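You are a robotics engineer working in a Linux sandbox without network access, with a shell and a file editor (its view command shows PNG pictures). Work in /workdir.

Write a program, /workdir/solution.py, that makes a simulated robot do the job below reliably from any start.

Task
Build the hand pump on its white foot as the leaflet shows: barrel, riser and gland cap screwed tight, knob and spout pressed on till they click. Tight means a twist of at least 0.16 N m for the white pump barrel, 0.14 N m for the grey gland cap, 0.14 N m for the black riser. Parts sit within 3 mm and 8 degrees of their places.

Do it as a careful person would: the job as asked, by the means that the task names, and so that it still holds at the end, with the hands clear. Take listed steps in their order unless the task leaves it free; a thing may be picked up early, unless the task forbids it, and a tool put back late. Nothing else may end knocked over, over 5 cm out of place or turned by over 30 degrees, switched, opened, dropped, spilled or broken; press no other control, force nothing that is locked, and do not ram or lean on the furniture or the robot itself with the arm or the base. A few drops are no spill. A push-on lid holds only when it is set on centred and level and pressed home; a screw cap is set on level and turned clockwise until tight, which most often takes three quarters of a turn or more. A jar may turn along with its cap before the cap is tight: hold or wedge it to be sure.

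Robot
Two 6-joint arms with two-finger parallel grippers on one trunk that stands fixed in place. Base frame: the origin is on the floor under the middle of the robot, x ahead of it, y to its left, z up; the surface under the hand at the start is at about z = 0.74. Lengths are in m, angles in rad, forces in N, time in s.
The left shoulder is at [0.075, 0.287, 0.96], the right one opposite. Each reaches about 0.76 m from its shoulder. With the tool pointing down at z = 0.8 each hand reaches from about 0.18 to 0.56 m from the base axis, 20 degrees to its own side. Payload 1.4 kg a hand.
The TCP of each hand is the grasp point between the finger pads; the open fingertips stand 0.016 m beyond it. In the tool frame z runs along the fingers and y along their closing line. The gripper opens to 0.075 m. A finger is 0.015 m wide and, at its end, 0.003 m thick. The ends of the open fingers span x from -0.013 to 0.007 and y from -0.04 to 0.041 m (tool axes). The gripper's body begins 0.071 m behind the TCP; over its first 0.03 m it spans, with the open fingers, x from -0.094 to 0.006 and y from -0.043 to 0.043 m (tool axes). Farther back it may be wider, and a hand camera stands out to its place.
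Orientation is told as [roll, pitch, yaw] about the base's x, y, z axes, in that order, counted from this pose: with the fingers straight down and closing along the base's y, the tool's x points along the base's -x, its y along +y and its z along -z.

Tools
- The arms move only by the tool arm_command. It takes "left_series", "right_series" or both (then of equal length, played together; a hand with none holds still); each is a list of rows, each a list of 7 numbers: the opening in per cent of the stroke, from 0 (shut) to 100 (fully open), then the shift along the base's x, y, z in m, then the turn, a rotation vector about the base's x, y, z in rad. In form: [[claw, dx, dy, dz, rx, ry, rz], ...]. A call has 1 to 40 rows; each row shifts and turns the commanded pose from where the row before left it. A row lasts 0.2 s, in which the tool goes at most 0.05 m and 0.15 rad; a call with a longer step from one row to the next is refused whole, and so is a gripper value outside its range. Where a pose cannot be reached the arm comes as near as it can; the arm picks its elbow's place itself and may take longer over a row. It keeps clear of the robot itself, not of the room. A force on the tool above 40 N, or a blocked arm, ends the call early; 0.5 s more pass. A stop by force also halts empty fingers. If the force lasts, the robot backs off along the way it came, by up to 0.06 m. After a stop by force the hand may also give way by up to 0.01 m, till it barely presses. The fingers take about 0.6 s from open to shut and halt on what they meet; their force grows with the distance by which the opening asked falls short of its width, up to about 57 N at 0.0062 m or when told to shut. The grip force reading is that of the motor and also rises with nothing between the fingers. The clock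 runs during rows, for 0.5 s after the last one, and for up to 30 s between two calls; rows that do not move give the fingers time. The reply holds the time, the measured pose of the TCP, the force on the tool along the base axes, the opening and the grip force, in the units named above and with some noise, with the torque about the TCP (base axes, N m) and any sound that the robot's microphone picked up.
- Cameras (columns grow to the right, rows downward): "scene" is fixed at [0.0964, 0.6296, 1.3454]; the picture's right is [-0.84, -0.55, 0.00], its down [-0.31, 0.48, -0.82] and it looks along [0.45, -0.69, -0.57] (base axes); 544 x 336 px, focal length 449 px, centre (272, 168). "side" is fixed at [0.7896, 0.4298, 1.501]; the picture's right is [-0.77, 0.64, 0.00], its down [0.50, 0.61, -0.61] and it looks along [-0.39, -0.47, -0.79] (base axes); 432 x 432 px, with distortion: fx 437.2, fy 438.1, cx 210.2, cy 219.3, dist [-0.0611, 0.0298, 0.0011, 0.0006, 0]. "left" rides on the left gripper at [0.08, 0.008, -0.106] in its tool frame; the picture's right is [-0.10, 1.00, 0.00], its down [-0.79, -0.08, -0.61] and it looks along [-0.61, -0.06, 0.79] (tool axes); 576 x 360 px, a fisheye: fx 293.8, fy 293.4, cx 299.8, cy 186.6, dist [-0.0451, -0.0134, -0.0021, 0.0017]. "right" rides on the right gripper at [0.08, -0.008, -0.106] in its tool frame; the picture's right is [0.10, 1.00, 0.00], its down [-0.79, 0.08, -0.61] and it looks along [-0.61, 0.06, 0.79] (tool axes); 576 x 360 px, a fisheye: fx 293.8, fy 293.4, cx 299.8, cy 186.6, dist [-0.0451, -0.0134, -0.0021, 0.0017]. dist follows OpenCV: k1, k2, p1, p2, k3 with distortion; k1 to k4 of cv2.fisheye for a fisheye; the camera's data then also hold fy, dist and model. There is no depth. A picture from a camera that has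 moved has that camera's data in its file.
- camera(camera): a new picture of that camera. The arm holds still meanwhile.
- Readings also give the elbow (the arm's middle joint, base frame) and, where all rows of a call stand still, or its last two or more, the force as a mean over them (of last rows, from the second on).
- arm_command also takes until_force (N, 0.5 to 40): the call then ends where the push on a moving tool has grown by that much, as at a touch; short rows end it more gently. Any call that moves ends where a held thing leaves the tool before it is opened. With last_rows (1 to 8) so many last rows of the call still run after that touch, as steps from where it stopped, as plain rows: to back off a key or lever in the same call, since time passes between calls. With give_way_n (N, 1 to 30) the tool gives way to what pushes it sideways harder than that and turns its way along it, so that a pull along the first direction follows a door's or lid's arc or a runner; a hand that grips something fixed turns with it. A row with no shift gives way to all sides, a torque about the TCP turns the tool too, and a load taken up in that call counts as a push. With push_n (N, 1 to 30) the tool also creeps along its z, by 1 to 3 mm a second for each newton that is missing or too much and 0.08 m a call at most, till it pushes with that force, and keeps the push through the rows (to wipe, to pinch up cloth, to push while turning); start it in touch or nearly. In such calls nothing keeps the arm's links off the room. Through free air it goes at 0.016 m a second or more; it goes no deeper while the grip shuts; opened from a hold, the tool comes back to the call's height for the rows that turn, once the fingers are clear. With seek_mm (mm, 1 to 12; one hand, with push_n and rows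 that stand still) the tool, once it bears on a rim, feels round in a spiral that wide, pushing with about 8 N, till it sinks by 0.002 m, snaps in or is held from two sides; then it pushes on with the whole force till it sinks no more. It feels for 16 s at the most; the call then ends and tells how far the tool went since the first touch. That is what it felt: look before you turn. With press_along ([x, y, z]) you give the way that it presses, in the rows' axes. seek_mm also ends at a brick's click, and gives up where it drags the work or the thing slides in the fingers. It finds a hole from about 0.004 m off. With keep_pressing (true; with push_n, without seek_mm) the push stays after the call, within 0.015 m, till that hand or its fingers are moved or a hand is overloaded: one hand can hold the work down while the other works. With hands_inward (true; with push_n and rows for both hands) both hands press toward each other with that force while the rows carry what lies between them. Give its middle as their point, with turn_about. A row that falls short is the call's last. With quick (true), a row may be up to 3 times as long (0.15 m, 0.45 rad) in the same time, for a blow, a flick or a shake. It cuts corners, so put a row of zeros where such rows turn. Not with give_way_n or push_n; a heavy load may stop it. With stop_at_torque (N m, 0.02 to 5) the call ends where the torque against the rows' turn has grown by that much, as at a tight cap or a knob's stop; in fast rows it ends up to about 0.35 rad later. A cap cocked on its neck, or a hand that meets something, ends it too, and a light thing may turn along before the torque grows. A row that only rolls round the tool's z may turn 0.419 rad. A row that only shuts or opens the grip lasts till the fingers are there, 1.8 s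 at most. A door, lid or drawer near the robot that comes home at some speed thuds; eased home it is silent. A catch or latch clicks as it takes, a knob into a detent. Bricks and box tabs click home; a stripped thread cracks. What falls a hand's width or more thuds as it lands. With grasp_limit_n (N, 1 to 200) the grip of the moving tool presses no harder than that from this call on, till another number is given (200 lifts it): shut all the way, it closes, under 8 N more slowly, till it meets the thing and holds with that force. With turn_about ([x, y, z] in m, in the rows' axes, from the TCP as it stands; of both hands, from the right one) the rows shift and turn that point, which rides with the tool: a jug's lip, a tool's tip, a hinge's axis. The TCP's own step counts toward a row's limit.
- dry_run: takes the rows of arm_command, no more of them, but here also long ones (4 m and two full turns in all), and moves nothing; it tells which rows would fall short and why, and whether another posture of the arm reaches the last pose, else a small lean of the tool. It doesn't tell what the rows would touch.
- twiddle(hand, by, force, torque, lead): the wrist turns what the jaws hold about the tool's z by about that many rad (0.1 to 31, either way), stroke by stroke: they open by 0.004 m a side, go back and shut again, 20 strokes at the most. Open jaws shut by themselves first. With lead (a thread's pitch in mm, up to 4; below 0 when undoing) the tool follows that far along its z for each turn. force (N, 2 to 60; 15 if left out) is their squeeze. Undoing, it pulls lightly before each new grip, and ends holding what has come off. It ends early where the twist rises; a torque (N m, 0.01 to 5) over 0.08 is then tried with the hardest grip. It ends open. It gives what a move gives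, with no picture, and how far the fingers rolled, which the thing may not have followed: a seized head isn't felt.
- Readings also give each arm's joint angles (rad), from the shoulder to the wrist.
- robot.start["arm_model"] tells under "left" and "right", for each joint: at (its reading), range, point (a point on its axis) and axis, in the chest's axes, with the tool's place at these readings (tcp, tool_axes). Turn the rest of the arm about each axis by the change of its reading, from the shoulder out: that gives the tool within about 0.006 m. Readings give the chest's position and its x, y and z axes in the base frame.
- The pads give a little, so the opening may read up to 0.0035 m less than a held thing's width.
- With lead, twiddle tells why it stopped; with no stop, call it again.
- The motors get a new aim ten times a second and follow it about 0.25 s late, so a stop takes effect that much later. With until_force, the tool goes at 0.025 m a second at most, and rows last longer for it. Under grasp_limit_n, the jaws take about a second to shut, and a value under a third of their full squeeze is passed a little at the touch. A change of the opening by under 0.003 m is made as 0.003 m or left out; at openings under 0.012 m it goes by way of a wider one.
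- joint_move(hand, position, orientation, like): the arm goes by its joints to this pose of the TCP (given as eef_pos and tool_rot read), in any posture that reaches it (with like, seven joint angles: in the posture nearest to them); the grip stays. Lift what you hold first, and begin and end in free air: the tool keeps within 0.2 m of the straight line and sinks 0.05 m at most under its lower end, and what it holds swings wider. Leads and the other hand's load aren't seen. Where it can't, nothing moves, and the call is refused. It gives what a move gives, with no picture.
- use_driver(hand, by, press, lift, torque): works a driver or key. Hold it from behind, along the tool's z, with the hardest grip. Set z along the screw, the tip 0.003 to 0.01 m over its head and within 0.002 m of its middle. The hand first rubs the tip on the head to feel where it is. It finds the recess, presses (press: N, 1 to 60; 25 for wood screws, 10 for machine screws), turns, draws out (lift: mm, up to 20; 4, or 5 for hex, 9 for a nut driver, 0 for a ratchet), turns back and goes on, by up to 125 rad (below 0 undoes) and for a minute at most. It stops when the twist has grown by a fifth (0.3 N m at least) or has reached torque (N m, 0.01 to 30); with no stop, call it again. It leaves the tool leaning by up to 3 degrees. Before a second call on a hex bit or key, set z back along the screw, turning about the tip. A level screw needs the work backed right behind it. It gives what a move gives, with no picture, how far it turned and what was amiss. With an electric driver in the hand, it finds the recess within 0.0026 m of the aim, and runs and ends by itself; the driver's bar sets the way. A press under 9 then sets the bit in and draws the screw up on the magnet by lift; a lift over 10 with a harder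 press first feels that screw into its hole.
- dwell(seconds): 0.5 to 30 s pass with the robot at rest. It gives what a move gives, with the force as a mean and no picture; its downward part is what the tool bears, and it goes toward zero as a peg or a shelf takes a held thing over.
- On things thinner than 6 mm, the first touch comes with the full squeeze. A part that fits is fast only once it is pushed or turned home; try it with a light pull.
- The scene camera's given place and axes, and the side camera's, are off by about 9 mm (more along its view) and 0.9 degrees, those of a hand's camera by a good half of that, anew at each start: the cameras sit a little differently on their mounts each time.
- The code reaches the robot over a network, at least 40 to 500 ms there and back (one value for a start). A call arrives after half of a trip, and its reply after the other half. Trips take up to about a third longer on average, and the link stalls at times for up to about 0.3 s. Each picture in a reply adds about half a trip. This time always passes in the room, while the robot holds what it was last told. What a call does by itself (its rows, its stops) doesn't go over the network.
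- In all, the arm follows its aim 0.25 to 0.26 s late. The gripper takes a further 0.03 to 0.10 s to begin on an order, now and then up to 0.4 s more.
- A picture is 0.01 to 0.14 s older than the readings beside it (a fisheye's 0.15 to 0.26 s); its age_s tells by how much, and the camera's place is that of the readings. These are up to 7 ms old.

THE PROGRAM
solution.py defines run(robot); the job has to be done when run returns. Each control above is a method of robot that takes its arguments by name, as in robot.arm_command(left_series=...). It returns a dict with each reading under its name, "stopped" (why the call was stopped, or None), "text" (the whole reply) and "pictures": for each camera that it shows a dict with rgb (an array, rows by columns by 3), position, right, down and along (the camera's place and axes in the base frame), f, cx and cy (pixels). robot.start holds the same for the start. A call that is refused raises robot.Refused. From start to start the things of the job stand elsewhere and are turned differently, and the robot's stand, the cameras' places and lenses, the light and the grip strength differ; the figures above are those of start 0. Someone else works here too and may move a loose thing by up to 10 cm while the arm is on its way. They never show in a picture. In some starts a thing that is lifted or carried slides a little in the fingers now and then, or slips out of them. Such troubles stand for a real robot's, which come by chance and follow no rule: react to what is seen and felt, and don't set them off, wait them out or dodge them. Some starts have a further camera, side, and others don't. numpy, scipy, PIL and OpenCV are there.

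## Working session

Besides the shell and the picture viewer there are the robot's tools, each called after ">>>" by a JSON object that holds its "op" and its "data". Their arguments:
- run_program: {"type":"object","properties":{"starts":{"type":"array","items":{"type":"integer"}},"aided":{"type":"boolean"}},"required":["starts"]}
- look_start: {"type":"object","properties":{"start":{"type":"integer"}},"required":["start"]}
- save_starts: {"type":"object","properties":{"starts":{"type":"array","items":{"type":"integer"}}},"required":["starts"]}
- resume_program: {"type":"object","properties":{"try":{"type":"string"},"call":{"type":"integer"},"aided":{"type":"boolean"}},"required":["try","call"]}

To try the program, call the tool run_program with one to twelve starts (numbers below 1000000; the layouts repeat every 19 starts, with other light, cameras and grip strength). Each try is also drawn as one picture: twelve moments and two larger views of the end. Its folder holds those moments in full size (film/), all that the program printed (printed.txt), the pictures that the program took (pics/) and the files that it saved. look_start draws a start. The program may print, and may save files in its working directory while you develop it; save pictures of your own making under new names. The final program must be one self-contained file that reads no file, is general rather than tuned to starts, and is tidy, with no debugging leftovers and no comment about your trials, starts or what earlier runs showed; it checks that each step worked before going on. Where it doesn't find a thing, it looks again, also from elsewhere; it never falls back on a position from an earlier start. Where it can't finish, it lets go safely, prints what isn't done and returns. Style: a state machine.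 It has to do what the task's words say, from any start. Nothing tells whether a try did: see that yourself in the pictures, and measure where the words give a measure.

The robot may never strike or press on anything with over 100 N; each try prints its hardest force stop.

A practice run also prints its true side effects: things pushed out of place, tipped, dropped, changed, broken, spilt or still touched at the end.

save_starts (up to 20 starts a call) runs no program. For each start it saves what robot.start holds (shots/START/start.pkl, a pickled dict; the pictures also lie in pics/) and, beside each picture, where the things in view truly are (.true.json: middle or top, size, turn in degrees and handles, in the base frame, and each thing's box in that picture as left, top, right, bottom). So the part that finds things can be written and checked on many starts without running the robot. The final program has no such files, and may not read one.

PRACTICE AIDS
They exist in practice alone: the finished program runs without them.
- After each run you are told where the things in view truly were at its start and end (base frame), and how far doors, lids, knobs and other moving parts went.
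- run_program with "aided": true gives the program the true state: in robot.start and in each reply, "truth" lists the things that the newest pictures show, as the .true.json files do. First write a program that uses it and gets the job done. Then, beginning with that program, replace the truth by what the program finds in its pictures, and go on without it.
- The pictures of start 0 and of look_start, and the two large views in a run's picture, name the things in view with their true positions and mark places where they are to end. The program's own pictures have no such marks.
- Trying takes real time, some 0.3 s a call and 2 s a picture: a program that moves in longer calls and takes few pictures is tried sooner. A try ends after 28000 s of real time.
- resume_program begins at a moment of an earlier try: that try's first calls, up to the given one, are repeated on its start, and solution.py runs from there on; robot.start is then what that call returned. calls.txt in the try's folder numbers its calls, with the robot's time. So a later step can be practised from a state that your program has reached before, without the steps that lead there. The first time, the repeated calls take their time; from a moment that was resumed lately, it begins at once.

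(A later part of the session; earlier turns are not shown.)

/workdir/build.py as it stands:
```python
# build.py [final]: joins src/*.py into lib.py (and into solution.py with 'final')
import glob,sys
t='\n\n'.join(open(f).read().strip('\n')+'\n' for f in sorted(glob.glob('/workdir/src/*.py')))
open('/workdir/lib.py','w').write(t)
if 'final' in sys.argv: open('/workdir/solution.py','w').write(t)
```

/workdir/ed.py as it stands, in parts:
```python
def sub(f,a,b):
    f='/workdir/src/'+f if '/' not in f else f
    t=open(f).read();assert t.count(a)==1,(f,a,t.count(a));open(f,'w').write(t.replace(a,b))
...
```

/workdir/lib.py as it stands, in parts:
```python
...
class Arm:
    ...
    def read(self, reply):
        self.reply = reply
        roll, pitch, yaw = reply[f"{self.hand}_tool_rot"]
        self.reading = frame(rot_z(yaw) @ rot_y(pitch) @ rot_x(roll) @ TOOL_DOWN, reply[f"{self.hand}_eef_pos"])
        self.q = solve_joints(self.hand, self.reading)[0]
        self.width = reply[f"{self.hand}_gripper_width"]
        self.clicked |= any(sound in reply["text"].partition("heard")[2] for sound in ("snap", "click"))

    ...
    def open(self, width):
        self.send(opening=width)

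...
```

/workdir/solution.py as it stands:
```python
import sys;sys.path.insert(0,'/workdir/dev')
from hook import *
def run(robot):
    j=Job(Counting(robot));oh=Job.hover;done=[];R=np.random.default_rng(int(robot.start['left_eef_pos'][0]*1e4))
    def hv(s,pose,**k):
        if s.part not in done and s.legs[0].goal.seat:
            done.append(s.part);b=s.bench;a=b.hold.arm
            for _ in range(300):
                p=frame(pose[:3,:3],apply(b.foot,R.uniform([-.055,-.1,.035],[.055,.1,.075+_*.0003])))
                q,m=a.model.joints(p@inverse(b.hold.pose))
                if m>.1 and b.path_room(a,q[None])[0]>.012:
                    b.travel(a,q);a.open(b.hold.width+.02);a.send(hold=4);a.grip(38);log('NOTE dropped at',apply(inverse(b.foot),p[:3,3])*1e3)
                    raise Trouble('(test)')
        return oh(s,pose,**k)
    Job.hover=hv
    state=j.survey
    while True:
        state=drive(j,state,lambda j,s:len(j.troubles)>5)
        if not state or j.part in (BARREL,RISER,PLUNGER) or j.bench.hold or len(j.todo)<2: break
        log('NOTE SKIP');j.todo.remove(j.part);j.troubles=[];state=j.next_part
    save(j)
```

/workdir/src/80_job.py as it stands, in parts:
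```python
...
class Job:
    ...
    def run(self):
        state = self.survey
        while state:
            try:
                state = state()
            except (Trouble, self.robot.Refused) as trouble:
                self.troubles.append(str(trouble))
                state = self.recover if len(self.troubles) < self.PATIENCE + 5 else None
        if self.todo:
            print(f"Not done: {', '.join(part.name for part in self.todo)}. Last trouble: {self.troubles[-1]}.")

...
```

```bash
cd /workdir && rm -f runs/038_start16/0.ck runs/038_start16/1.ck && cat ed.py && cat dev/whole.py && cat dev/hook.py && cat dev/sm.py
```

```text
def sub(f,a,b):
    f='/workdir/src/'+f if '/' not in f else f
    t=open(f).read();assert t.count(a)==1,(f,a,t.count(a));open(f,'w').write(t.replace(a,b))
def between(f,a,b,new):
    f='/workdir/src/'+f if '/' not in f else f
    t=open(f).read();assert t.count(a)==1,(f,a,t.count(a));i=t.index(a);j=t.index(b,i) if b else len(t);open(f,'w').write(t[:i]+new+t[j:])
import sys;sys.path.insert(0,'/workdir/dev')
from hook import *
def run(robot):
    j=Job(Counting(robot));drive(j,j.survey,lambda j,s:len(j.troubles)>7);save(j)
# logging hooks for practice runs
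from util import *
import lib,builtins,traceback,functools
LOG=open("log.txt","w");T0=time.process_time();REC=[];NC=[0]
def log(*a): builtins.print('[%d]'%NC[0],*[np.array2string(x,precision=2,suppress_small=True,max_line_width=200) if isinstance(x,np.ndarray) else ('%.3g'%x if isinstance(x,float) else x) for x in a],file=LOG,flush=True)
def mm(d): return np.r_[d[:3]*1e3,d[3:]/DEG].round(1)
def after(cls,name):
    def deco(f):
        old=getattr(cls,name)
        @functools.wraps(old)
        def new(self,*a,**k):
            r=old(self,*a,**k);f(self,r,*a,**k);return r
        setattr(cls,name,new)
    return deco
class Counting:
    def __init__(s,r): s.r=r;s.start=r.start;s.Refused=r.Refused
    def __getattr__(s,n):
        f=getattr(s.r,n)
        def g(*a,**k):
            NC[0]+=1;r=f(*a,**k)
            if r.get('stopped') or 'out of reach' in r['text']: log('  STOP',r.get('stopped') or [l[:260] for l in r['text'].split('\n') if 'reach' in l])
            for l in r['text'].split('\n'):
                if any(w in l for w in ('sound','click','thud','crack','heard')): log('  SOUND',l[:160])
            return r
        return g
@after(Bench,'look')
def _(s,v,arm):
    REC.append(pack(v,arm,n=NC[0],ok=v.sighted,doubt=v.doubt,hold=s.hold and (s.hold.part.name,s.hold.pose),things={**{p.name:x.pose for p,x in s.loose.items()},**{p.name:x for p,x in s.built.items()}}))
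@after(Bench,'survey')
def _(s,r):
    log('foot',s.foot[:2,3],*['%s %.2f'%(p.name.split()[-1],x.merit) for p,x in s.loose.items()])
@after(Bench,'hunt')
def _(s,r,p): log('  hunt',p.name,r and '%.2f'%s.loose[p].merit,r and apply(s.loose[p].pose,p.shape.middle)*1e3)
@after(Job,'note')
def _(s,r,t): log('NOTE',t)
@after(Arm,'straight')
def _(s,r,tool,*a,**k):
    if r>2.5*MM and k.get('free',True): log('  straight',mm(difference(s.tool,tool))[:3])
@after(Arm,'settle')
def _(s,r,tool,onward,point=(0,0,0),**k): log('  settle',((apply(s.tool,np.array(point))-apply(tool,np.array(point)))*1e3).round(1),where(s))
def where(s):
    h=CUR[0].bench.hold
    if not h: return ''
    p=inverse(CUR[0].bench.foot)@s.tool@h.pose;return '%s %s'%(((p[:3,3]-h.part.seat*[1,1,0])*1e3).round(1),(p[:2,2]/DEG).round(1))
@after(Arm,'push')
def _(s,r,tools,point,force,**k):
    if len(tools)!=4: log('  push',force,where(s),np.array(s.reply[s.hand+'_force']))
@after(Job,'feel_hold')
def _(s,r):
    if sys._getframe(2).f_code.co_name=='set_in': log('  in',where(s.bench.hold.arm))
@after(Bench,'lowest_hold')
def _(s,r,*a): log('  lowest',r*1e3)
@after(Bench,'sight_opening')
def _(s,r,v,h):
    if h: log('  opening',r[:2]*1e3)
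@after(Bench,'sight_built')
def _(s,r,part,views):
    p=inverse(s.foot)@r.pose;log('  built %.2f %d'%(r.merit,r.count),((p[:3,3]-part.seat*[1,1,0])*1e3).round(1),(p[:2,2]/DEG).round(1),'yaw %.0f'%(np.arctan2(p[1,0],p[0,0])/DEG))
@after(Job,'reach_seated')
def _(s,r,*a): log('  stroke',r[0].arm.hand,'tilt %.0f arc %.0f w %.0f op %.0f z %.0f'%(np.arccos(-r[0].tool[2,2])/DEG,r[1][-1]/DEG,r[0].width*1e3,r[0].opening*1e3,(r[0].tool[2,3]-TABLE_Z)*1e3))
_st=Job.stroke
def st(s,*a):
    o=[]
    try:
        for t in _st(s,*a): o.append(t);yield t
    finally: log('   tw',' '.join('%d'%(t*100) for t in o))
Job.stroke=st
@after(Arm,'grip')
def _(s,r,f):
    if sys._getframe(3).f_code.co_name!='screw': log('  grip',f,s.width*1e3,s.reply[s.hand+'_finger_force'])
_sh=Bench.sight_hold
def sh(s,v):
    p=s.hold.pose;r=_sh(s,v);m=frame(place=s.hold.part.shape.middle);log('  hold',float(r),mm(difference(s.hold.pose@m,p@m)),'foot',[x.sighted for x in v]);REC[-len(v)]['hold']=(s.hold.part.name,s.hold.pose);return r
Bench.sight_hold=sh
def legs(j):
    o='';g=j.grasps
    for l in j.legs or []:
        T=g.tools[l.kind,0];tau=np.arctan2(T[0,2],-T[2,2])/DEG if g.part.round else np.arccos(-T[2,2])/DEG
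        o+=' |%s t%d z%d ->%s'%(l.hand[0],round(tau),(T@[0,0,.016,1])[2]*1e3,'seat' if l.goal.seat else '%d(%.2f,%.2f)'%(np.arccos(np.clip(l.goal.pose[2,2],-1,1))/DEG,*l.goal.pose[:2,3]))
    return o
def drive(j,state,stop=lambda j,s:False):
    try:
        while state and not stop(j,state):
            if state.__name__=='next_part' and j.todo and CK: checkpoint(j,'%d%s'%(9-len(j.todo),'' if j.todo[0] is not BARREL else chr(102-len(j.after_barrel))))
            if state.__name__ not in('next_part','locate','plan','pick','carry'): log(state.__name__.upper(),j.part and j.part.name.split()[-1],legs(j) if state.__name__ in('approach','set_in','set_down') else '')
            try: state=state()
            except (Trouble,j.robot.Refused) as t: log('TROUBLE',t);j.troubles.append(str(t));state=j.recover if len(j.troubles)<17 else None
    except Exception: log(traceback.format_exc());state=None
    return state
def save(j):
    pickle.dump((j.bench.foot,REC,{p.name:x for p,x in j.bench.built.items()}),open('log.pkl','wb'));log('cpu',time.process_time()-T0,'rss',__import__('resource').getrusage(0).ru_maxrss>>10)
def slim(v):
    w=copy(v);w.rgb=w.slope_x=w.slope_y=w.strokes=None;w.classes={'table':v.classes['table']};return w
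def checkpoint(j,name):
    r=j.robot;j.robot=None
    for a in j.bench.arms.values():a.robot=None
    G=j.grasps,j.start,j.legs,j.outlook
    if name[0].isdigit(): j.grasps=j.start=j.legs=j.outlook=None
    for v in j.bench.surveyed: v.strokes=None
    V=j.bench.surveyed;j.bench.surveyed=[slim(v) for v in V]
    pickle.dump((j,NC[0]),open(name+'.ck','wb'));j.robot=r;j.bench.surveyed=V;j.grasps,j.start,j.legs,j.outlook=G;log('CK',name)
    for a in j.bench.arms.values():a.robot=r
def restore(robot,f):
    import io
    j,NC[0]=pickle.load(open(f,'rb'));j.robot=robot;byname={p.name:p for p in PARTS};b=j.bench
    for a in b.arms.values():a.robot=robot
    j.todo=[byname[p.name] for p in j.todo];b.loose={byname[p.name]:x for p,x in b.loose.items()};b.built={byname[p.name]:x for p,x in b.built.items()}
    b.traces={byname[p.name]:x for p,x in b.traces.items()};j.after_barrel=[byname[p.name] for p in j.after_barrel];j.part=j.part and byname[j.part.name]
    j.progress=getattr(j,'progress',None);b.handled={byname[p.name] for p in getattr(b,'handled',())}
    if b.hold:b.hold.part=byname[b.hold.part.name]
    if j.grasps:j.grasps.part=byname[j.grasps.part.name]
    return j
LAGS=[];CK=True
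_ll=Lag.learn
def ll(s,q,ways,lead): LAGS.append((s.hand,NC[0],q,ways,lead,CUR and CUR[0].bench.hold and CUR[0].bench.hold.part.name));_ll(s,q,ways,lead)
Lag.learn=ll;CUR=[]
_dr=drive
def drive(j,*a,**k): CUR[:]=[j];return _dr(j,*a,**k)
_sv=save
def save(j): log('END todo',len(j.todo));_sv(j);pickle.dump(LAGS,open('lags.pkl','wb'))
# sm.py run...: short digest of the logs
import sys,glob,re
for r in sys.argv[1:]:
  for f in sorted(glob.glob('/workdir/runs/%s*/log.txt'%r)):
    o=[];pk=0;st=0;L=open(f).read().split('\n')
    for l in L:
        m=re.match(r'\[(\d+)\] +(.*)',l)
        if not m:
            if l.strip(): o.append('\n   !'+l[:150])
            continue
        n,t=m.groups();t=re.sub(' +',' ',t)
        if t.startswith('in '): pk+=1;continue
        if t.startswith('tw'): st+=1;continue
        if pk and t.split()[0].isupper() and not t.startswith(('STOP','SOUND')): o.append('p%d'%pk);pk=0
        if st and t.split()[0].isupper(): o.append('s%d'%st);st=0
        if t.startswith('foot'): o.append(' '.join(x[1:] for x in t.split()[3:] if x.startswith('0.')))
        elif t.startswith('CK'): o.append('#'+t[3:])
        elif t.startswith(('TROUBLE','NOTE')): o.append('[%s %s]'%(n,t.split(' ',1)[1][:28]))
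        elif t.startswith('SET_DOWN'): o.append('dn') if o[-1]!='dn' else 0
        elif t.startswith(('PUT_BACK','SWIVEL')): o.append(t.split()[0].lower())
        elif t.startswith('hunt'): o.append('hunt:'+' '.join(t.split('[')[0].split()[-2:]))
        elif t.startswith('STOP'): o.append('<%s %s>'%(n,t.split('):')[-1][:22].strip())) if 'blocked' not in t else o.append('b')
        elif t.startswith('SOUND'): o.append('*'+t.split()[-1])
        elif t.startswith(('END','Trace')): o.append(t[:60])
    print(f.split('/')[-2],' '.join(o))
```

```bash
cd /workdir && cat > e.py <<'E'
from ed import *
sub('80_job.py','except (Trouble, self.robot.Refused) as trouble:','except (Trouble, self.robot.Refused, np.linalg.LinAlgError) as trouble:')
E
python e.py && python build.py final && python -c "import solution" && wc solution.py
```

```text
  2494  15745 128433 solution.py
```

>>> {"op": "run_program", "data": {"starts": [114,117,118,120,125,130]}}

```text
start 114: the program ran to its end; ended at 1793 s after 755 calls; force stops 0; side effects: none; picture: runs/039_start114/film.png
truly, at the start (base frame, m): green strainer middle [0.4, 0.004, 0.751], turned -174.0 degrees; red inlet valve middle [0.641, -0.006, 0.751], turned 86.0 degrees; yellow outlet valve middle [0.353, -0.081, 0.751], turned 117.0 degrees; pump plunger middle [0.505, 0.302, 0.782], turned 104.0 degrees; white pump barrel middle [0.611, 0.179, 0.764], turned 178.0 degrees; black riser middle [0.603, 0.107, 0.757], turned 15.0 degrees; grey gland cap middle [0.37, 0.091, 0.749], turned 141.0 degrees; blue pump knob middle [0.383, 0.243, 0.753], turned 179.0 degrees; swivel spout middle [0.399, -0.29, 0.748], turned 17.0 degrees; black dust cap middle [0.405, -0.365, 0.75], turned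 -90.0 degrees; round charger middle [0.485, -0.37, 0.757], turned -90.0 degrees
truly, at the end (base frame, m): green strainer middle [0.49, 0.07, 0.781], turned -164.0 degrees; red inlet valve middle [0.489, 0.071, 0.79], turned 73.0 degrees; yellow outlet valve middle [0.491, -0.015, 0.782], turned 113.0 degrees; pump plunger middle [0.49, 0.07, 0.853], turned 63.0 degrees; white pump barrel middle [0.49, 0.07, 0.813], turned 75.0 degrees; black riser middle [0.49, -0.015, 0.796], turned 136.0 degrees; grey gland cap middle [0.49, 0.07, 0.852], turned 128.0 degrees; blue pump knob middle [0.489, 0.07, 0.896], turned 161.0 degrees; swivel spout middle [0.469, -0.015, 0.854], turned -90.0 degrees; black dust cap middle [0.405, -0.365, 0.75], turned -90.0 degrees; red blade fuse middle [0.385, -0.447, 0.754], turned -90.0 degrees; round charger middle [0.485, -0.37, 0.757], turned -90.0 degrees; blue blade fuse middle [0.385, -0.495, 0.754], turned -90.0 degrees; orange blade fuse middle [0.385, -0.543, 0.754], turned -90.0 degrees; battery voltmeter middle [0.56, -0.37, 0.754], turned -90.0 degrees; switch panel fascia middle [0.52, -0.58, 0.782], turned -90.0 degrees

start 117: the program ran to its end; ended at 1770 s after 770 calls; force stops 0; side effects: none; picture: runs/039_start117/film.png
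truly, at the start (base frame, m): green strainer middle [0.376, -0.068, 0.751], turned 143.0 degrees; red inlet valve middle [0.589, -0.036, 0.751], turned -145.0 degrees; yellow outlet valve middle [0.343, 0.118, 0.751], turned -17.0 degrees; pump plunger middle [0.424, 0.274, 0.782], turned -138.0 degrees; white pump barrel middle [0.523, 0.273, 0.764], turned -102.0 degrees; black riser middle [0.641, 0.043, 0.757], turned 151.0 degrees; grey gland cap middle [0.442, 0.174, 0.749], turned 51.0 degrees; blue pump knob middle [0.452, 0.334, 0.753], turned 0.0 degrees; swivel spout middle [0.522, -0.178, 0.748], turned 179.0 degrees; black dust cap middle [0.405, -0.365, 0.75], turned -90.0 degrees; round charger middle [0.485, -0.37, 0.757], turned -90.0 degrees; red blade fuse middle [0.385, -0.447, 0.754], turned -90.0 degrees; battery voltmeter middle [0.56, -0.37, 0.754], turned -90.0 degrees; blue blade fuse middle [0.385, -0.495, 0.754], turned -90.0 degrees
truly, at the end (base frame, m): green strainer middle [0.489, 0.069, 0.781], turned 180.0 degrees; red inlet valve middle [0.489, 0.069, 0.79], turned -131.0 degrees; yellow outlet valve middle [0.49, -0.016, 0.782], turned -48.0 degrees; pump plunger middle [0.49, 0.07, 0.853], turned -166.0 degrees; white pump barrel middle [0.49, 0.07, 0.813], turned 149.0 degrees; black riser middle [0.49, -0.015, 0.796], turned -150.0 degrees; grey gland cap middle [0.49, 0.07, 0.852], turned 4.0 degrees; blue pump knob middle [0.49, 0.07, 0.896], turned -31.0 degrees; swivel spout middle [0.469, -0.015, 0.854], turned -89.0 degrees; black dust cap middle [0.405, -0.365, 0.75], turned -90.0 degrees; red blade fuse middle [0.385, -0.447, 0.754], turned -90.0 degrees; blue blade fuse middle [0.385, -0.495, 0.754], turned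 -90.0 degrees; round charger middle [0.485, -0.37, 0.757], turned -90.0 degrees; orange blade fuse middle [0.385, -0.543, 0.754], turned -90.0 degrees; battery voltmeter middle [0.56, -0.37, 0.754], turned -90.0 degrees; switch panel fascia middle [0.52, -0.58, 0.782], turned -90.0 degrees

start 118: the program ran to its end; ended at 1943 s after 808 calls; force stops 0; side effects: none; picture: runs/039_start118/film.png
truly, at the start (base frame, m): green strainer middle [0.442, -0.293, 0.751], turned -146.0 degrees; red inlet valve middle [0.443, 0.001, 0.751], turned -95.0 degrees; yellow outlet valve middle [0.498, 0.075, 0.751], turned -94.0 degrees; pump plunger middle [0.565, 0.147, 0.782], turned 143.0 degrees; white pump barrel middle [0.745, 0.23, 0.764], turned 174.0 degrees; black riser middle [0.433, -0.195, 0.757], turned 48.0 degrees; grey gland cap middle [0.452, -0.058, 0.749], turned 177.0 degrees; blue pump knob middle [0.498, 0.158, 0.753], turned 85.0 degrees; swivel spout middle [0.508, -0.305, 0.748], turned -54.0 degrees; black dust cap middle [0.505, -0.415, 0.75], turned -90.0 degrees
truly, at the end (base frame, m): green strainer middle [0.591, 0.021, 0.781], turned -120.0 degrees; red inlet valve middle [0.591, 0.021, 0.79], turned -112.0 degrees; yellow outlet valve middle [0.59, -0.065, 0.782], turned -95.0 degrees; pump plunger middle [0.59, 0.019, 0.853], turned 123.0 degrees; white pump barrel middle [0.59, 0.02, 0.813], turned -120.0 degrees; black riser middle [0.59, -0.065, 0.796], turned 90.0 degrees; grey gland cap middle [0.59, 0.02, 0.852], turned 176.0 degrees; blue pump knob middle [0.59, 0.019, 0.896], turned 68.0 degrees; swivel spout middle [0.569, -0.065, 0.854], turned -89.0 degrees; black dust cap middle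 [0.505, -0.415, 0.75], turned -90.0 degrees; red blade fuse middle [0.485, -0.497, 0.754], turned -90.0 degrees; blue blade fuse middle [0.485, -0.545, 0.754], turned -90.0 degrees; round charger middle [0.585, -0.42, 0.757], turned -90.0 degrees; orange blade fuse middle [0.485, -0.593, 0.754], turned -90.0 degrees; battery voltmeter middle [0.66, -0.42, 0.754], turned -90.0 degrees; switch panel fascia middle [0.62, -0.63, 0.782], turned -90.0 degrees

start 120: the program ran to its end; ended at 1933 s after 817 calls; force stops 0; side effects: none; picture: runs/039_start120/film.png
truly, at the start (base frame, m): green strainer middle [0.385, 0.028, 0.751], turned -105.0 degrees; red inlet valve middle [0.552, -0.107, 0.751], turned -162.0 degrees; yellow outlet valve middle [0.445, -0.232, 0.751], turned -90.0 degrees; pump plunger middle [0.359, 0.13, 0.782], turned 154.0 degrees; white pump barrel middle [0.473, 0.287, 0.764], turned -138.0 degrees; black riser middle [0.609, 0.002, 0.757], turned -104.0 degrees; grey gland cap middle [0.593, 0.195, 0.749], turned -146.0 degrees; blue pump knob middle [0.377, 0.21, 0.753], turned -162.0 degrees; swivel spout middle [0.448, -0.07, 0.748], turned 151.0 degrees; blue blade fuse middle [0.385, -0.445, 0.754], turned -90.0 degrees; red blade fuse middle [0.385, -0.397, 0.754], turned -90.0 degrees; orange blade fuse middle [0.385, -0.493, 0.754], turned -90.0 degrees; black dust cap middle [0.405, -0.315, 0.75], turned -90.0 degrees; round charger middle [0.485, -0.32, 0.757], turned -90.0 degrees; switch panel fascia middle [0.52, -0.53, 0.782], turned -90.0 degrees; battery voltmeter middle [0.56, -0.32, 0.754], turned -90.0 degrees
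truly, at the end (base frame, m): green strainer middle [0.49, 0.12, 0.781], turned -76.0 degrees; red inlet valve middle [0.49, 0.12, 0.79], turned -122.0 degrees; pump plunger middle [0.49, 0.121, 0.853], turned 163.0 degrees; white pump barrel middle [0.49, 0.12, 0.813], turned 90.0 degrees; black riser middle [0.49, 0.035, 0.796], turned 150.0 degrees; grey gland cap middle [0.49, 0.12, 0.852], turned -157.0 degrees; blue pump knob middle [0.49, 0.121, 0.896], turned -178.0 degrees; swivel spout middle [0.469, 0.036, 0.854], turned -92.0 degrees; red blade fuse middle [0.385, -0.397, 0.754], turned -90.0 degrees; blue blade fuse middle [0.385, -0.445, 0.754], turned -90.0 degrees; black dust cap middle [0.405, -0.315, 0.75], turned -90.0 degrees; orange blade fuse middle [0.385, -0.493, 0.754], turned -90.0 degrees; round charger middle [0.485, -0.32, 0.757], turned -90.0 degrees; switch panel fascia middle [0.52, -0.53, 0.782], turned -90.0 degrees; battery voltmeter middle [0.56, -0.32, 0.754], turned -90.0 degrees

start 125: the program ran to its end; ended at 1814 s after 755 calls; force stops 0; side effects: none; picture: runs/039_start125/film.png
truly, at the start (base frame, m): green strainer middle [0.385, 0.03, 0.751], turned -149.0 degrees; red inlet valve middle [0.528, -0.22, 0.751], turned 83.0 degrees; yellow outlet valve middle [0.342, -0.018, 0.751], turned -104.0 degrees; pump plunger middle [0.581, 0.318, 0.782], turned 8.0 degrees; white pump barrel middle [0.595, 0.187, 0.764], turned 117.0 degrees; black riser middle [0.392, -0.223, 0.757], turned -43.0 degrees; grey gland cap middle [0.588, -0.043, 0.749], turned -113.0 degrees; blue pump knob middle [0.411, 0.296, 0.753], turned -61.0 degrees; swivel spout middle [0.367, -0.105, 0.748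], turned -46.0 degrees; black dust cap middle [0.405, -0.315, 0.75], turned -90.0 degrees; round charger middle [0.485, -0.32, 0.757], turned -90.0 degrees; red blade fuse middle [0.385, -0.397, 0.754], turned -90.0 degrees; battery voltmeter middle [0.56, -0.32, 0.754], turned -90.0 degrees; blue blade fuse middle [0.385, -0.445, 0.754], turned -90.0 degrees
truly, at the end (base frame, m): green strainer middle [0.49, 0.12, 0.781], turned -180.0 degrees; red inlet valve middle [0.491, 0.12, 0.79], turned 113.0 degrees; yellow outlet valve middle [0.49, 0.034, 0.782], turned -90.0 degrees; pump plunger middle [0.49, 0.12, 0.853], turned -6.0 degrees; white pump barrel middle [0.49, 0.12, 0.813], turned -120.0 degrees; black riser middle [0.49, 0.035, 0.796], turned 166.0 degrees; grey gland cap middle [0.49, 0.12, 0.852], turned -130.0 degrees; blue pump knob middle [0.49, 0.12, 0.896], turned -91.0 degrees; swivel spout middle [0.469, 0.036, 0.854], turned -93.0 degrees; red blade fuse middle [0.385, -0.397, 0.754], turned -90.0 degrees; blue blade fuse middle [0.385, -0.445, 0.754], turned -90.0 degrees; black dust cap middle [0.405, -0.315, 0.75], turned -90.0 degrees; orange blade fuse middle [0.385, -0.493, 0.754], turned -90.0 degrees; round charger middle [0.485, -0.32, 0.757], turned -90.0 degrees; switch panel fascia middle [0.52, -0.53, 0.782], turned -90.0 degrees; battery voltmeter middle [0.56, -0.32, 0.754], turned -90.0 degrees

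start 130: the program ran to its end; ended at 2057 s after 849 calls; force stops 0; side effects: none; picture: runs/039_start130/film.png
truly, at the start (base frame, m): green strainer middle [0.625, -0.055, 0.751], turned 97.0 degrees; red inlet valve middle [0.382, -0.039, 0.751], turned -109.0 degrees; yellow outlet valve middle [0.583, 0.075, 0.751], turned -171.0 degrees; pump plunger middle [0.381, 0.33, 0.782], turned -115.0 degrees; white pump barrel middle [0.616, 0.257, 0.764], turned 12.0 degrees; black riser middle [0.378, 0.067, 0.757], turned 72.0 degrees; grey gland cap middle [0.435, 0.237, 0.749], turned -175.0 degrees; blue pump knob middle [0.519, 0.204, 0.753], turned -166.0 degrees; swivel spout middle [0.465, -0.168, 0.748], turned 62.0 degrees; red blade fuse middle [0.385, -0.447, 0.754], turned -90.0 degrees; blue blade fuse middle [0.385, -0.495, 0.754], turned -90.0 degrees; orange blade fuse middle [0.385, -0.543, 0.754], turned -90.0 degrees; black dust cap middle [0.405, -0.365, 0.75], turned -90.0 degrees; round charger middle [0.485, -0.37, 0.757], turned -90.0 degrees; switch panel fascia middle [0.52, -0.58, 0.782], turned -90.0 degrees; battery voltmeter middle [0.56, -0.37, 0.754], turned -90.0 degrees
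truly, at the end (base frame, m): green strainer middle [0.49, 0.07, 0.781], turned 116.0 degrees; red inlet valve middle [0.49, 0.07, 0.79], turned -155.0 degrees; yellow outlet valve middle [0.49, -0.015, 0.782], turned -173.0 degrees; pump plunger middle [0.491, 0.07, 0.853], turned -150.0 degrees; white pump barrel middle [0.49, 0.07, 0.813], turned 165.0 degrees; black riser middle [0.49, -0.015, 0.796], turned 151.0 degrees; grey gland cap middle [0.49, 0.07, 0.852], turned 143.0 degrees; blue pump knob middle [0.491, 0.07, 0.896], turned 178.0 degrees; swivel spout middle [0.469, -0.016, 0.854], turned -89.0 degrees; black dust cap middle [0.405, -0.365, 0.75], turned -90.0 degrees; red blade fuse middle [0.385, -0.447, 0.754], turned -90.0 degrees; blue blade fuse middle [0.385, -0.495, 0.754], turned -90.0 degrees; round charger middle [0.485, -0.37, 0.757], turned -90.0 degrees; orange blade fuse middle [0.385, -0.543, 0.754], turned -90.0 degrees; battery voltmeter middle [0.56, -0.37, 0.754], turned -90.0 degrees; switch panel fascia middle [0.52, -0.58, 0.782], turned -90.0 degrees
```

```bash
cd /workdir && for d in runs/039*; do echo $d $(wc -c < $d/printed.txt); done; ls runs/039_start120; ls runs/039_start120/film; head -c 600 runs/039_start120/calls.txt; grep -n "stop\|thud" runs/039*/calls.txt | head
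```

```text
runs/039_start114 0
runs/039_start117 0
runs/039_start118 0
runs/039_start120 0
runs/039_start125 0
runs/039_start130 0
calls.txt
film
film.png
pics
printed.txt
solution.py
00_0s.png
01_41s.png
02_98s.png
03_186s.png
04_303s.png
05_436s.png
06_681s.png
07_941s.png
08_1163s.png
09_1360s.png
10_1674s.png
11_1933s.png
1 2.8 s arm_command
2 5.0 s arm_command
3 7.4 s arm_command
4 7.5 s camera
5 7.7 s camera
6 7.9 s camera
7 11.5 s arm_command
8 11.6 s camera
9 14.5 s arm_command
10 14.6 s camera
11 20.3 s arm_command
12 20.4 s camera
13 28.7 s arm_command
14 28.8 s camera
15 34.9 s arm_command
16 35.0 s camera
17 40.6 s arm_command
18 40.8 s camera
19 49.6 s arm_command
20 51.0 s arm_command
21 51.2 s camera
22 55.5 s arm_command
23 55.6 s camera
24 59.0 s arm_command
25 59.1 s camera
26 64.4 s arm_command
27 64.5 s camera
28 67.9 s arm_command
29 68.0 s camera
30 71.5 s arm_command
31 71.6 s camera
32 75.6 
```

View /workdir/runs/039_start120/film.png

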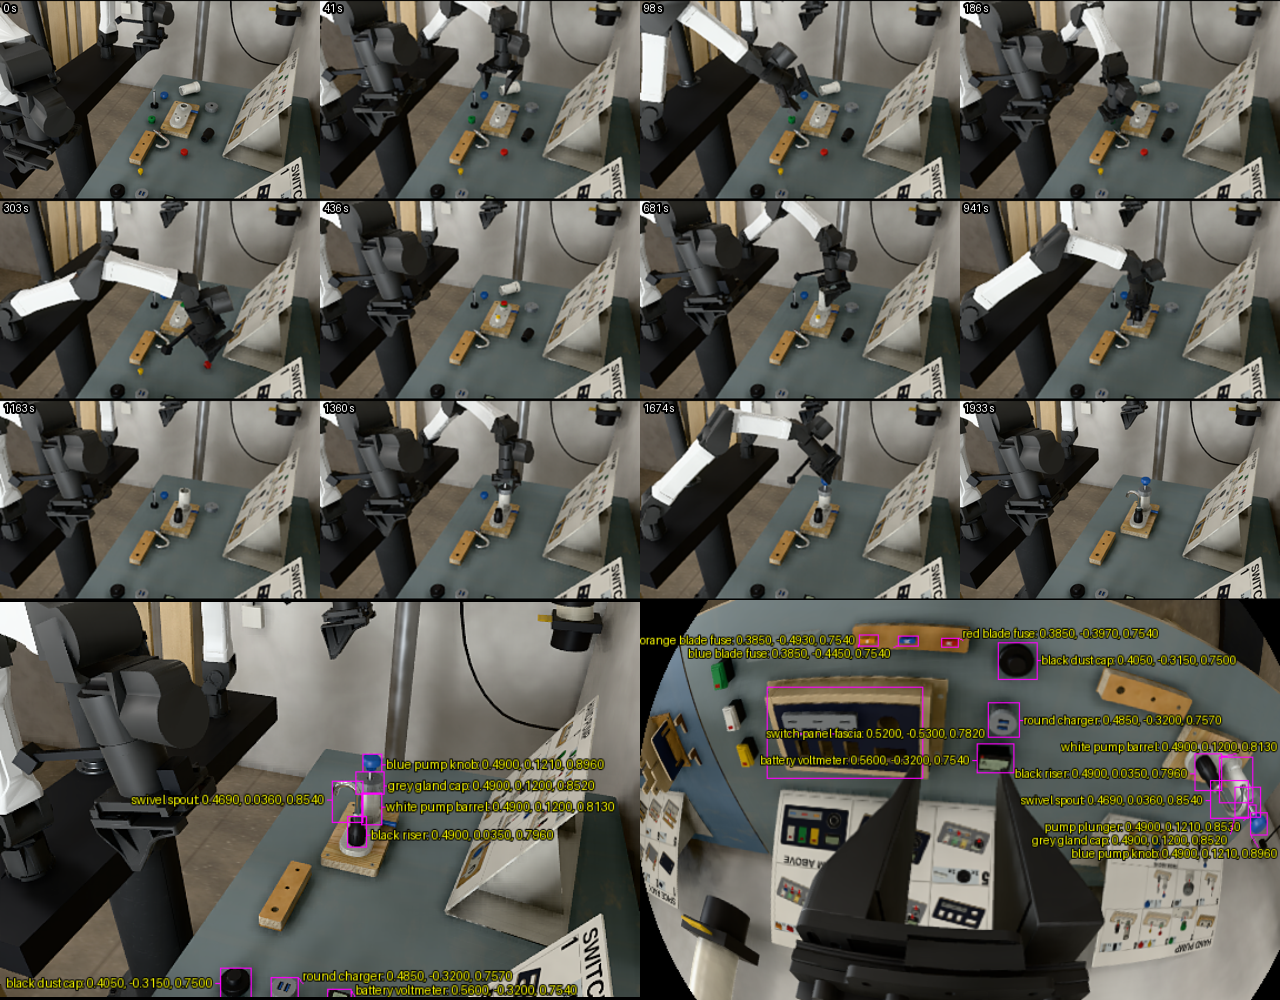

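```bash
cd /workdir && grep -n "thud" runs/03[5-8]*/log.txt | cut -c1-200 | head -20; echo; awk '/APPROACH riser/{f=1} f{print}' runs/038_start18/log.txt | head -70 | cut -c1-170; cat dev/show.py; cat dev/drops.py
```

```text
runs/035_start2/log.txt:582:[1190]   SOUND heard: thud, thud
runs/038_start18/log.txt:150:[505]   SOUND heard: thud

[467] APPROACH riser  |r t120 z19 ->99(0.35,0.14) |l t70 z43 ->seat
[475]   settle [-0.9 -1.  -1.8] 
[479]   grip 38 33.2 33.4
[480]   straight [-2.2  3.1 -3.5]
[481]   hold 0.644 [-0.9  0.1 -0.3  0.4 -7.4 -0.9] foot [True]
[481] SET_DOWN riser  |r t113 z19 ->99(0.37,0.13) |l t70 z43 ->seat
[483]   hold 0.653 [-0.2  0.   0.5 -0.  -0.5 -0. ] foot [True]
[484]   straight [-4.1  0.7 -2.2]
[489]   straight [ 3.4 -2.6 -2.2]
[489] APPROACH riser  |l t70 z43 ->seat
[494]   settle [-0.4  0.5 -0.6] 
[495]   straight [-2.1  0.6 -1.4]
[497]   straight [-2.6 -0.9  1.2]
[499]   grip 38 25.7 33.2
[500]   straight [-1.6 -0.9 -2. ]
[501]   hold 0.812 [ 0.5  0.  -0.6 -0.1 -3.7  0.1] foot [True]
[501] SET_IN riser  |l t65 z42 ->seat
[505]   SOUND heard: thud
[505]   grip 38 0 40.2
[505] NOTE dropped at [-17.19  96.36  52.84]
[505] TROUBLE (test)
[505] RECOVER riser 
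[572]   hunt black riser 0.46 [212.45 -90.72 758.95]
[572] APPROACH riser  |l t130 z11 ->99(0.36,0.23) |l t70 z43 ->seat
[575] TROUBLE it is no longer there
[575] RECOVER riser 
[657]   hunt black riser 0.48 [201.58 -84.64 756.8 ]
[657] APPROACH riser  |r t-110 z18 ->99(0.37,0.01) |l t70 z43 ->seat
[662]   settle [-0.7 -0.4  0.5] 
[664] TROUBLE it moved away
[664] RECOVER riser 
[667]   straight [-3.4  0.8 -1.7]
[667] APPROACH riser  |l t-130 z21 ->99(0.39,0.27) |l t70 z43 ->seat
[670] TROUBLE it is no longer there
[670] RECOVER riser 
[719]   hunt black riser 0.54 [ 400.92 -281.01  759.97]
[719] APPROACH riser  |r t150 z13 ->99(0.36,0.23) |l t70 z43 ->seat
[721] TROUBLE it is no longer there
[721] RECOVER riser 
[746]   hunt black riser 0.57 [217.15  14.71 769.1 ]
[746] APPROACH riser  |r t-30 z16 ->seat
[749] TROUBLE it is no longer there
[749] END todo 5
[749] cpu 313 rss 698
# show.py run call[,call..] [R] [scale]: pictures with the model's outlines
from util import *
foot,REC,built=pickle.load(open(glob.glob('/workdir/runs/%s_*/log.pkl'%sys.argv[1] if '_' not in sys.argv[1] else '/workdir/runs/%s/log.pkl'%sys.argv[1])[0],'rb'))
by={p.name:p for p in PARTS};ims=[];s=float(sys.argv[4]) if len(sys.argv)>4 else 1.3
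for n in map(int,sys.argv[2].split(',')):
    d=min(REC,key=lambda d:abs(d['n']-n));v=unpack(d);B=[Body(FOOT,foot)]+[Body(by[k].shape,x) for k,x in d.get('things',built).items() if not d['hold'] or k!=d['hold'][0]]
    at=None
    if d['hold']:
        p=by[d['hold'][0]];B.insert(0,Body(p.shape,v.pose@inverse(d['mount'])@d['hold'][1]));at=apply(B[0].pose,p.shape.middle*.5)
    print(d['n'],d['hand'],d['q'].round(2),d['ok'])
    R=int(sys.argv[3]) if len(sys.argv)>3 else 0
    L=[apply(b.pose,v.outline(b,[c for c in B if c is not b])[0]) for b in B]
    ims.append(draw(v,[],s,at if R else None,R,pts=L))
sheet(ims,2 if len(ims)>1 else 1)
import sys;sys.path.insert(0,'/workdir/dev')
from hook import *
def run(robot):
    j=Job(Counting(robot));oh=Job.hover;done=[];R=np.random.default_rng(int(robot.start['left_eef_pos'][0]*1e4))
    def hv(s,pose,**k):
        if s.part not in done and s.legs[0].goal.seat:
            done.append(s.part);b=s.bench;a=b.hold.arm
            for _ in range(300):
                p=frame(pose[:3,:3],apply(b.foot,R.uniform([-.055,-.1,.035],[.055,.1,.075+_*.0003])))
                q,m=a.model.joints(p@inverse(b.hold.pose))
                if m>.1 and b.path_room(a,q[None])[0]>.012:
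                    b.travel(a,q);a.open(b.hold.width+.02);a.send(hold=4);a.grip(38);log('NOTE dropped at',apply(inverse(b.foot),p[:3,3])*1e3)
                    raise Trouble('(test)')
        return oh(s,pose,**k)
    Job.hover=hv
    state=j.survey
    while True:
        state=drive(j,state,lambda j,s:len(j.troubles)>5)
        if not state or j.part in (BARREL,RISER,PLUNGER) or j.bench.hold or len(j.todo)<2: break
        log('NOTE SKIP');j.todo.remove(j.part);j.troubles=[];state=j.next_part
    save(j)
```

```bash
cd /workdir && awk 'length>120{print FILENAME":"FNR": "length}' src/*.py | wc -l; awk 'length>120{c[FILENAME]++} END{for(f in c) print f, c[f]}' src/*.py | sort; python - <<'E'
import re,ast,collections
t=open('/workdir/lib.py').read()
tree=ast.parse(t)
names=collections.Counter(re.findall(r'[A-Za-z_]\w*',t))
defs=set()
for n in ast.walk(tree):
    if isinstance(n,(ast.FunctionDef,ast.ClassDef)): defs.add(n.name)
    elif isinstance(n,ast.Name) and isinstance(n.ctx,ast.Store): defs.add(n.id)
    elif isinstance(n,ast.Attribute) and isinstance(n.ctx,ast.Store): defs.add(n.attr)
    elif isinstance(n,ast.arg): defs.add(n.arg)
print([d for d in defs if names[d]<2])
# attributes stored but never loaded
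st={n.attr for n in ast.walk(tree) if isinstance(n,ast.Attribute) and isinstance(n.ctx,ast.Store)}
ld={n.attr for n in ast.walk(tree) if isinstance(n,ast.Attribute) and isinstance(n.ctx,ast.Load)}
print('attr unused',st-ld)
# locals stored, never loaded
for f in ast.walk(tree):
    if isinstance(f,ast.FunctionDef):
        s={n.id for n in ast.walk(f) if isinstance(n,ast.Name) and isinstance(n.ctx,ast.Store)}|{a.arg for a in f.args.args}
        l={n.id for n in ast.walk(f) if isinstance(n,ast.Name) and isinstance(n.ctx,ast.Load)}
        u=s-l-{'_','self'}
        if u: print(f.name,u)
E
python -m pyflakes --version; python -m pycodestyle --version; python -m black --version
```

```text
30
src/20_shapes.py 1
src/27_parts.py 1
src/45_motion.py 2
src/50_foot.py 1
src/55_colours.py 3
src/60_finding.py 2
src/70_bench.py 11
src/75_planning.py 5
src/80_job.py 4
['__post_init__']
attr unused set()
edges {'spacing', 'eye'}
python3.13: No module named pyflakes
python3.13: No module named pycodestyle
python3.13: No module named black
```

```bash
cd /workdir && awk 'length>120{print FILENAME":"FNR":"$0}' src/*.py | sed 's#src/##' | cut -c1-175
```

```text
20_shapes.py:76:        tilts = [np.arctan2(outward, -upward) for (outward, upward, _), (a, b) in zip(hull.equations, outline[hull.simplices])
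27_parts.py:44:                Lathe([(3.85, 0), (11.4, 0), (12.7, 1.3), (12.7, 14), (14.9, 14), (14.9, 21.8), (3.85, 21.8)], (4, 5, 6)),
45_motion.py:184:        position, orientation, like = (list(self.reply[f"{self.hand}_{name}"]) for name in ("eef_pos", "tool_rot", "joint angles"))
45_motion.py:264:                         (20, 14, 8, 5, 3, 2, 2), expected=frame(), pivot=given[:3, 3]) for depth in (-8 * MM, 0, 8 * MM)]
50_foot.py:60:    if view.shows(apply(foot, circle(12) * [0.04, 0.08, 0] + FOOT.middle)).sum() < 3 or norm(foot[:3, 3] - view.eye) > 0.55:
55_colours.py:44:                       grey=plain * ramp(light, -1.0, -0.6) * ramp(light, 0.75, 0.5), metal=plain * ramp(light, -1.3, -0.7))
55_colours.py:70:            self.free[left] = np.where(bare[view.index(view.project(self.cells[left] + UP * level))], level, self.free[left])
55_colours.py:94:        apart = np.min([norm(self.cells - apply(body.pose, body.shape.middle)) - body.shape.bound for body in bodies], axis=0)
60_finding.py:48:    worth = np.array([view.shows(points, blockers).mean() ** 2 / norm(points.mean(axis=0) - view.eye) for view in views])
60_finding.py:120:               for match in colour_matches(part, shifted(rest, level * UP), views, hidden, cells, cluttered.astype(np.float32))]
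70_bench.py:55:            nearest = np.minimum(points[..., 2] - TABLE_Z - 0.09, 0.4 * (0.17 - apply(inverse(self.foot), points)[..., 0]))
70_bench.py:95:            path = np.vstack([np.linspace(a, b, int(abs(b - a).max() / 0.025) + 2) for a, b in zip(corners, corners[1:])])
70_bench.py:105:        rows = [q for a, b in zip(corners, corners[1:]) for q in np.linspace(a, b, int(np.ceil(abs(b - a).max() / 0.13)) + 1)[1:]]
70_bench.py:173:        bodies = [body for body in self.bodies() if body.distance(target) > 5 * MM] + (holder.bodies() if holder else [])
70_bench.py:174:        options = [(cost + 2 * np.max([body.hides(around, eye, MM) for body in bodies] + [[0] * 5], axis=0).mean(), arm, q)
70_bench.py:250:                    for sighting in search_leaning(part, views[-3:], guess.pose, bodies, part.shape.middle, -8 * MM, 12 * MM):
70_bench.py:283:            if part is without or norm(points.mean(axis=0) - view.eye) > 0.33 or view.shows(points, bodies).mean() < 0.7:
70_bench.py:301:            view.pose, view.blockers = to_tool @ view.pose, [] if view is views[0] else gripper_bodies(frame(), hold.arm.width)
70_bench.py:308:        others = np.vstack([shifted(turned_about(hold.pose, pivot, rot_y(turn)), shifts) for turn in np.arange(-24, 25, 3) * DEG])
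70_bench.py:314:        fit = max([(fit, 0.0)] + [(rival, margin) for rival, margin in zip(rivals, margins) if rival.count > 0.6 * fit.count],
70_bench.py:326:        room = np.min([self.room(hold.arm, tools, q, width, self.bodies())[0] for width in (hold.width, opening)], axis=0)
75_planning.py:41:                    kinds += [(frame(rot_z(spin)) @ tool, 2 * radius, cost) for spin in (SPINS[:1] if part.round else SPINS)]
75_planning.py:77:            self.above[key] = heights + ups[..., 3] > TABLE_Z + np.where(np.isinf(self.costs), -4 * MM, -1.5 * MM)[:, None]
75_planning.py:122:        costs[allowed] = 5 * strain(margin, 0.06, 0.28) + 0.12 * (aside ** 2 + q[:, 5] ** 2) + ramp(aside, 0.9, 1.4) ** 2
75_planning.py:202:        room = np.minimum(room, norm(cells[..., None, :2] - apply(body.pose, np.vstack(body.shape.lumps))[:, :2]).min(axis=-1))
75_planning.py:205:    worth = np.where((room > part.shape.radius + 12 * MM) & (reach[0] < 0.6), room - 0.15 * reach[0] - 0.05 * reach[1], -1)
80_job.py:90:        fit = fit_pose(part.shape, [view], self.start.pose, spread([2 * MM, 2 * MM, MM], [0.7 * DEG, 0.7 * DEG, 2 * DEG]),
80_job.py:220:            arm.glide([turned_about(reach.tool, centre, rot_z(turn)) for turn in np.linspace(turns[-1], 0, 3 * len(turns))])
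80_job.py:233:        arm.glide([turned_about(reach.tool, centre, rot_z(turn)) for turn in np.linspace(turns[len(twists)], 0, 3 * len(turns))])
80_job.py:261:            level = seen and angle_between(sighting.pose[:3, 2], UP) < 5 * DEG and lowest < height < part.perch + 2.5 * MM
```

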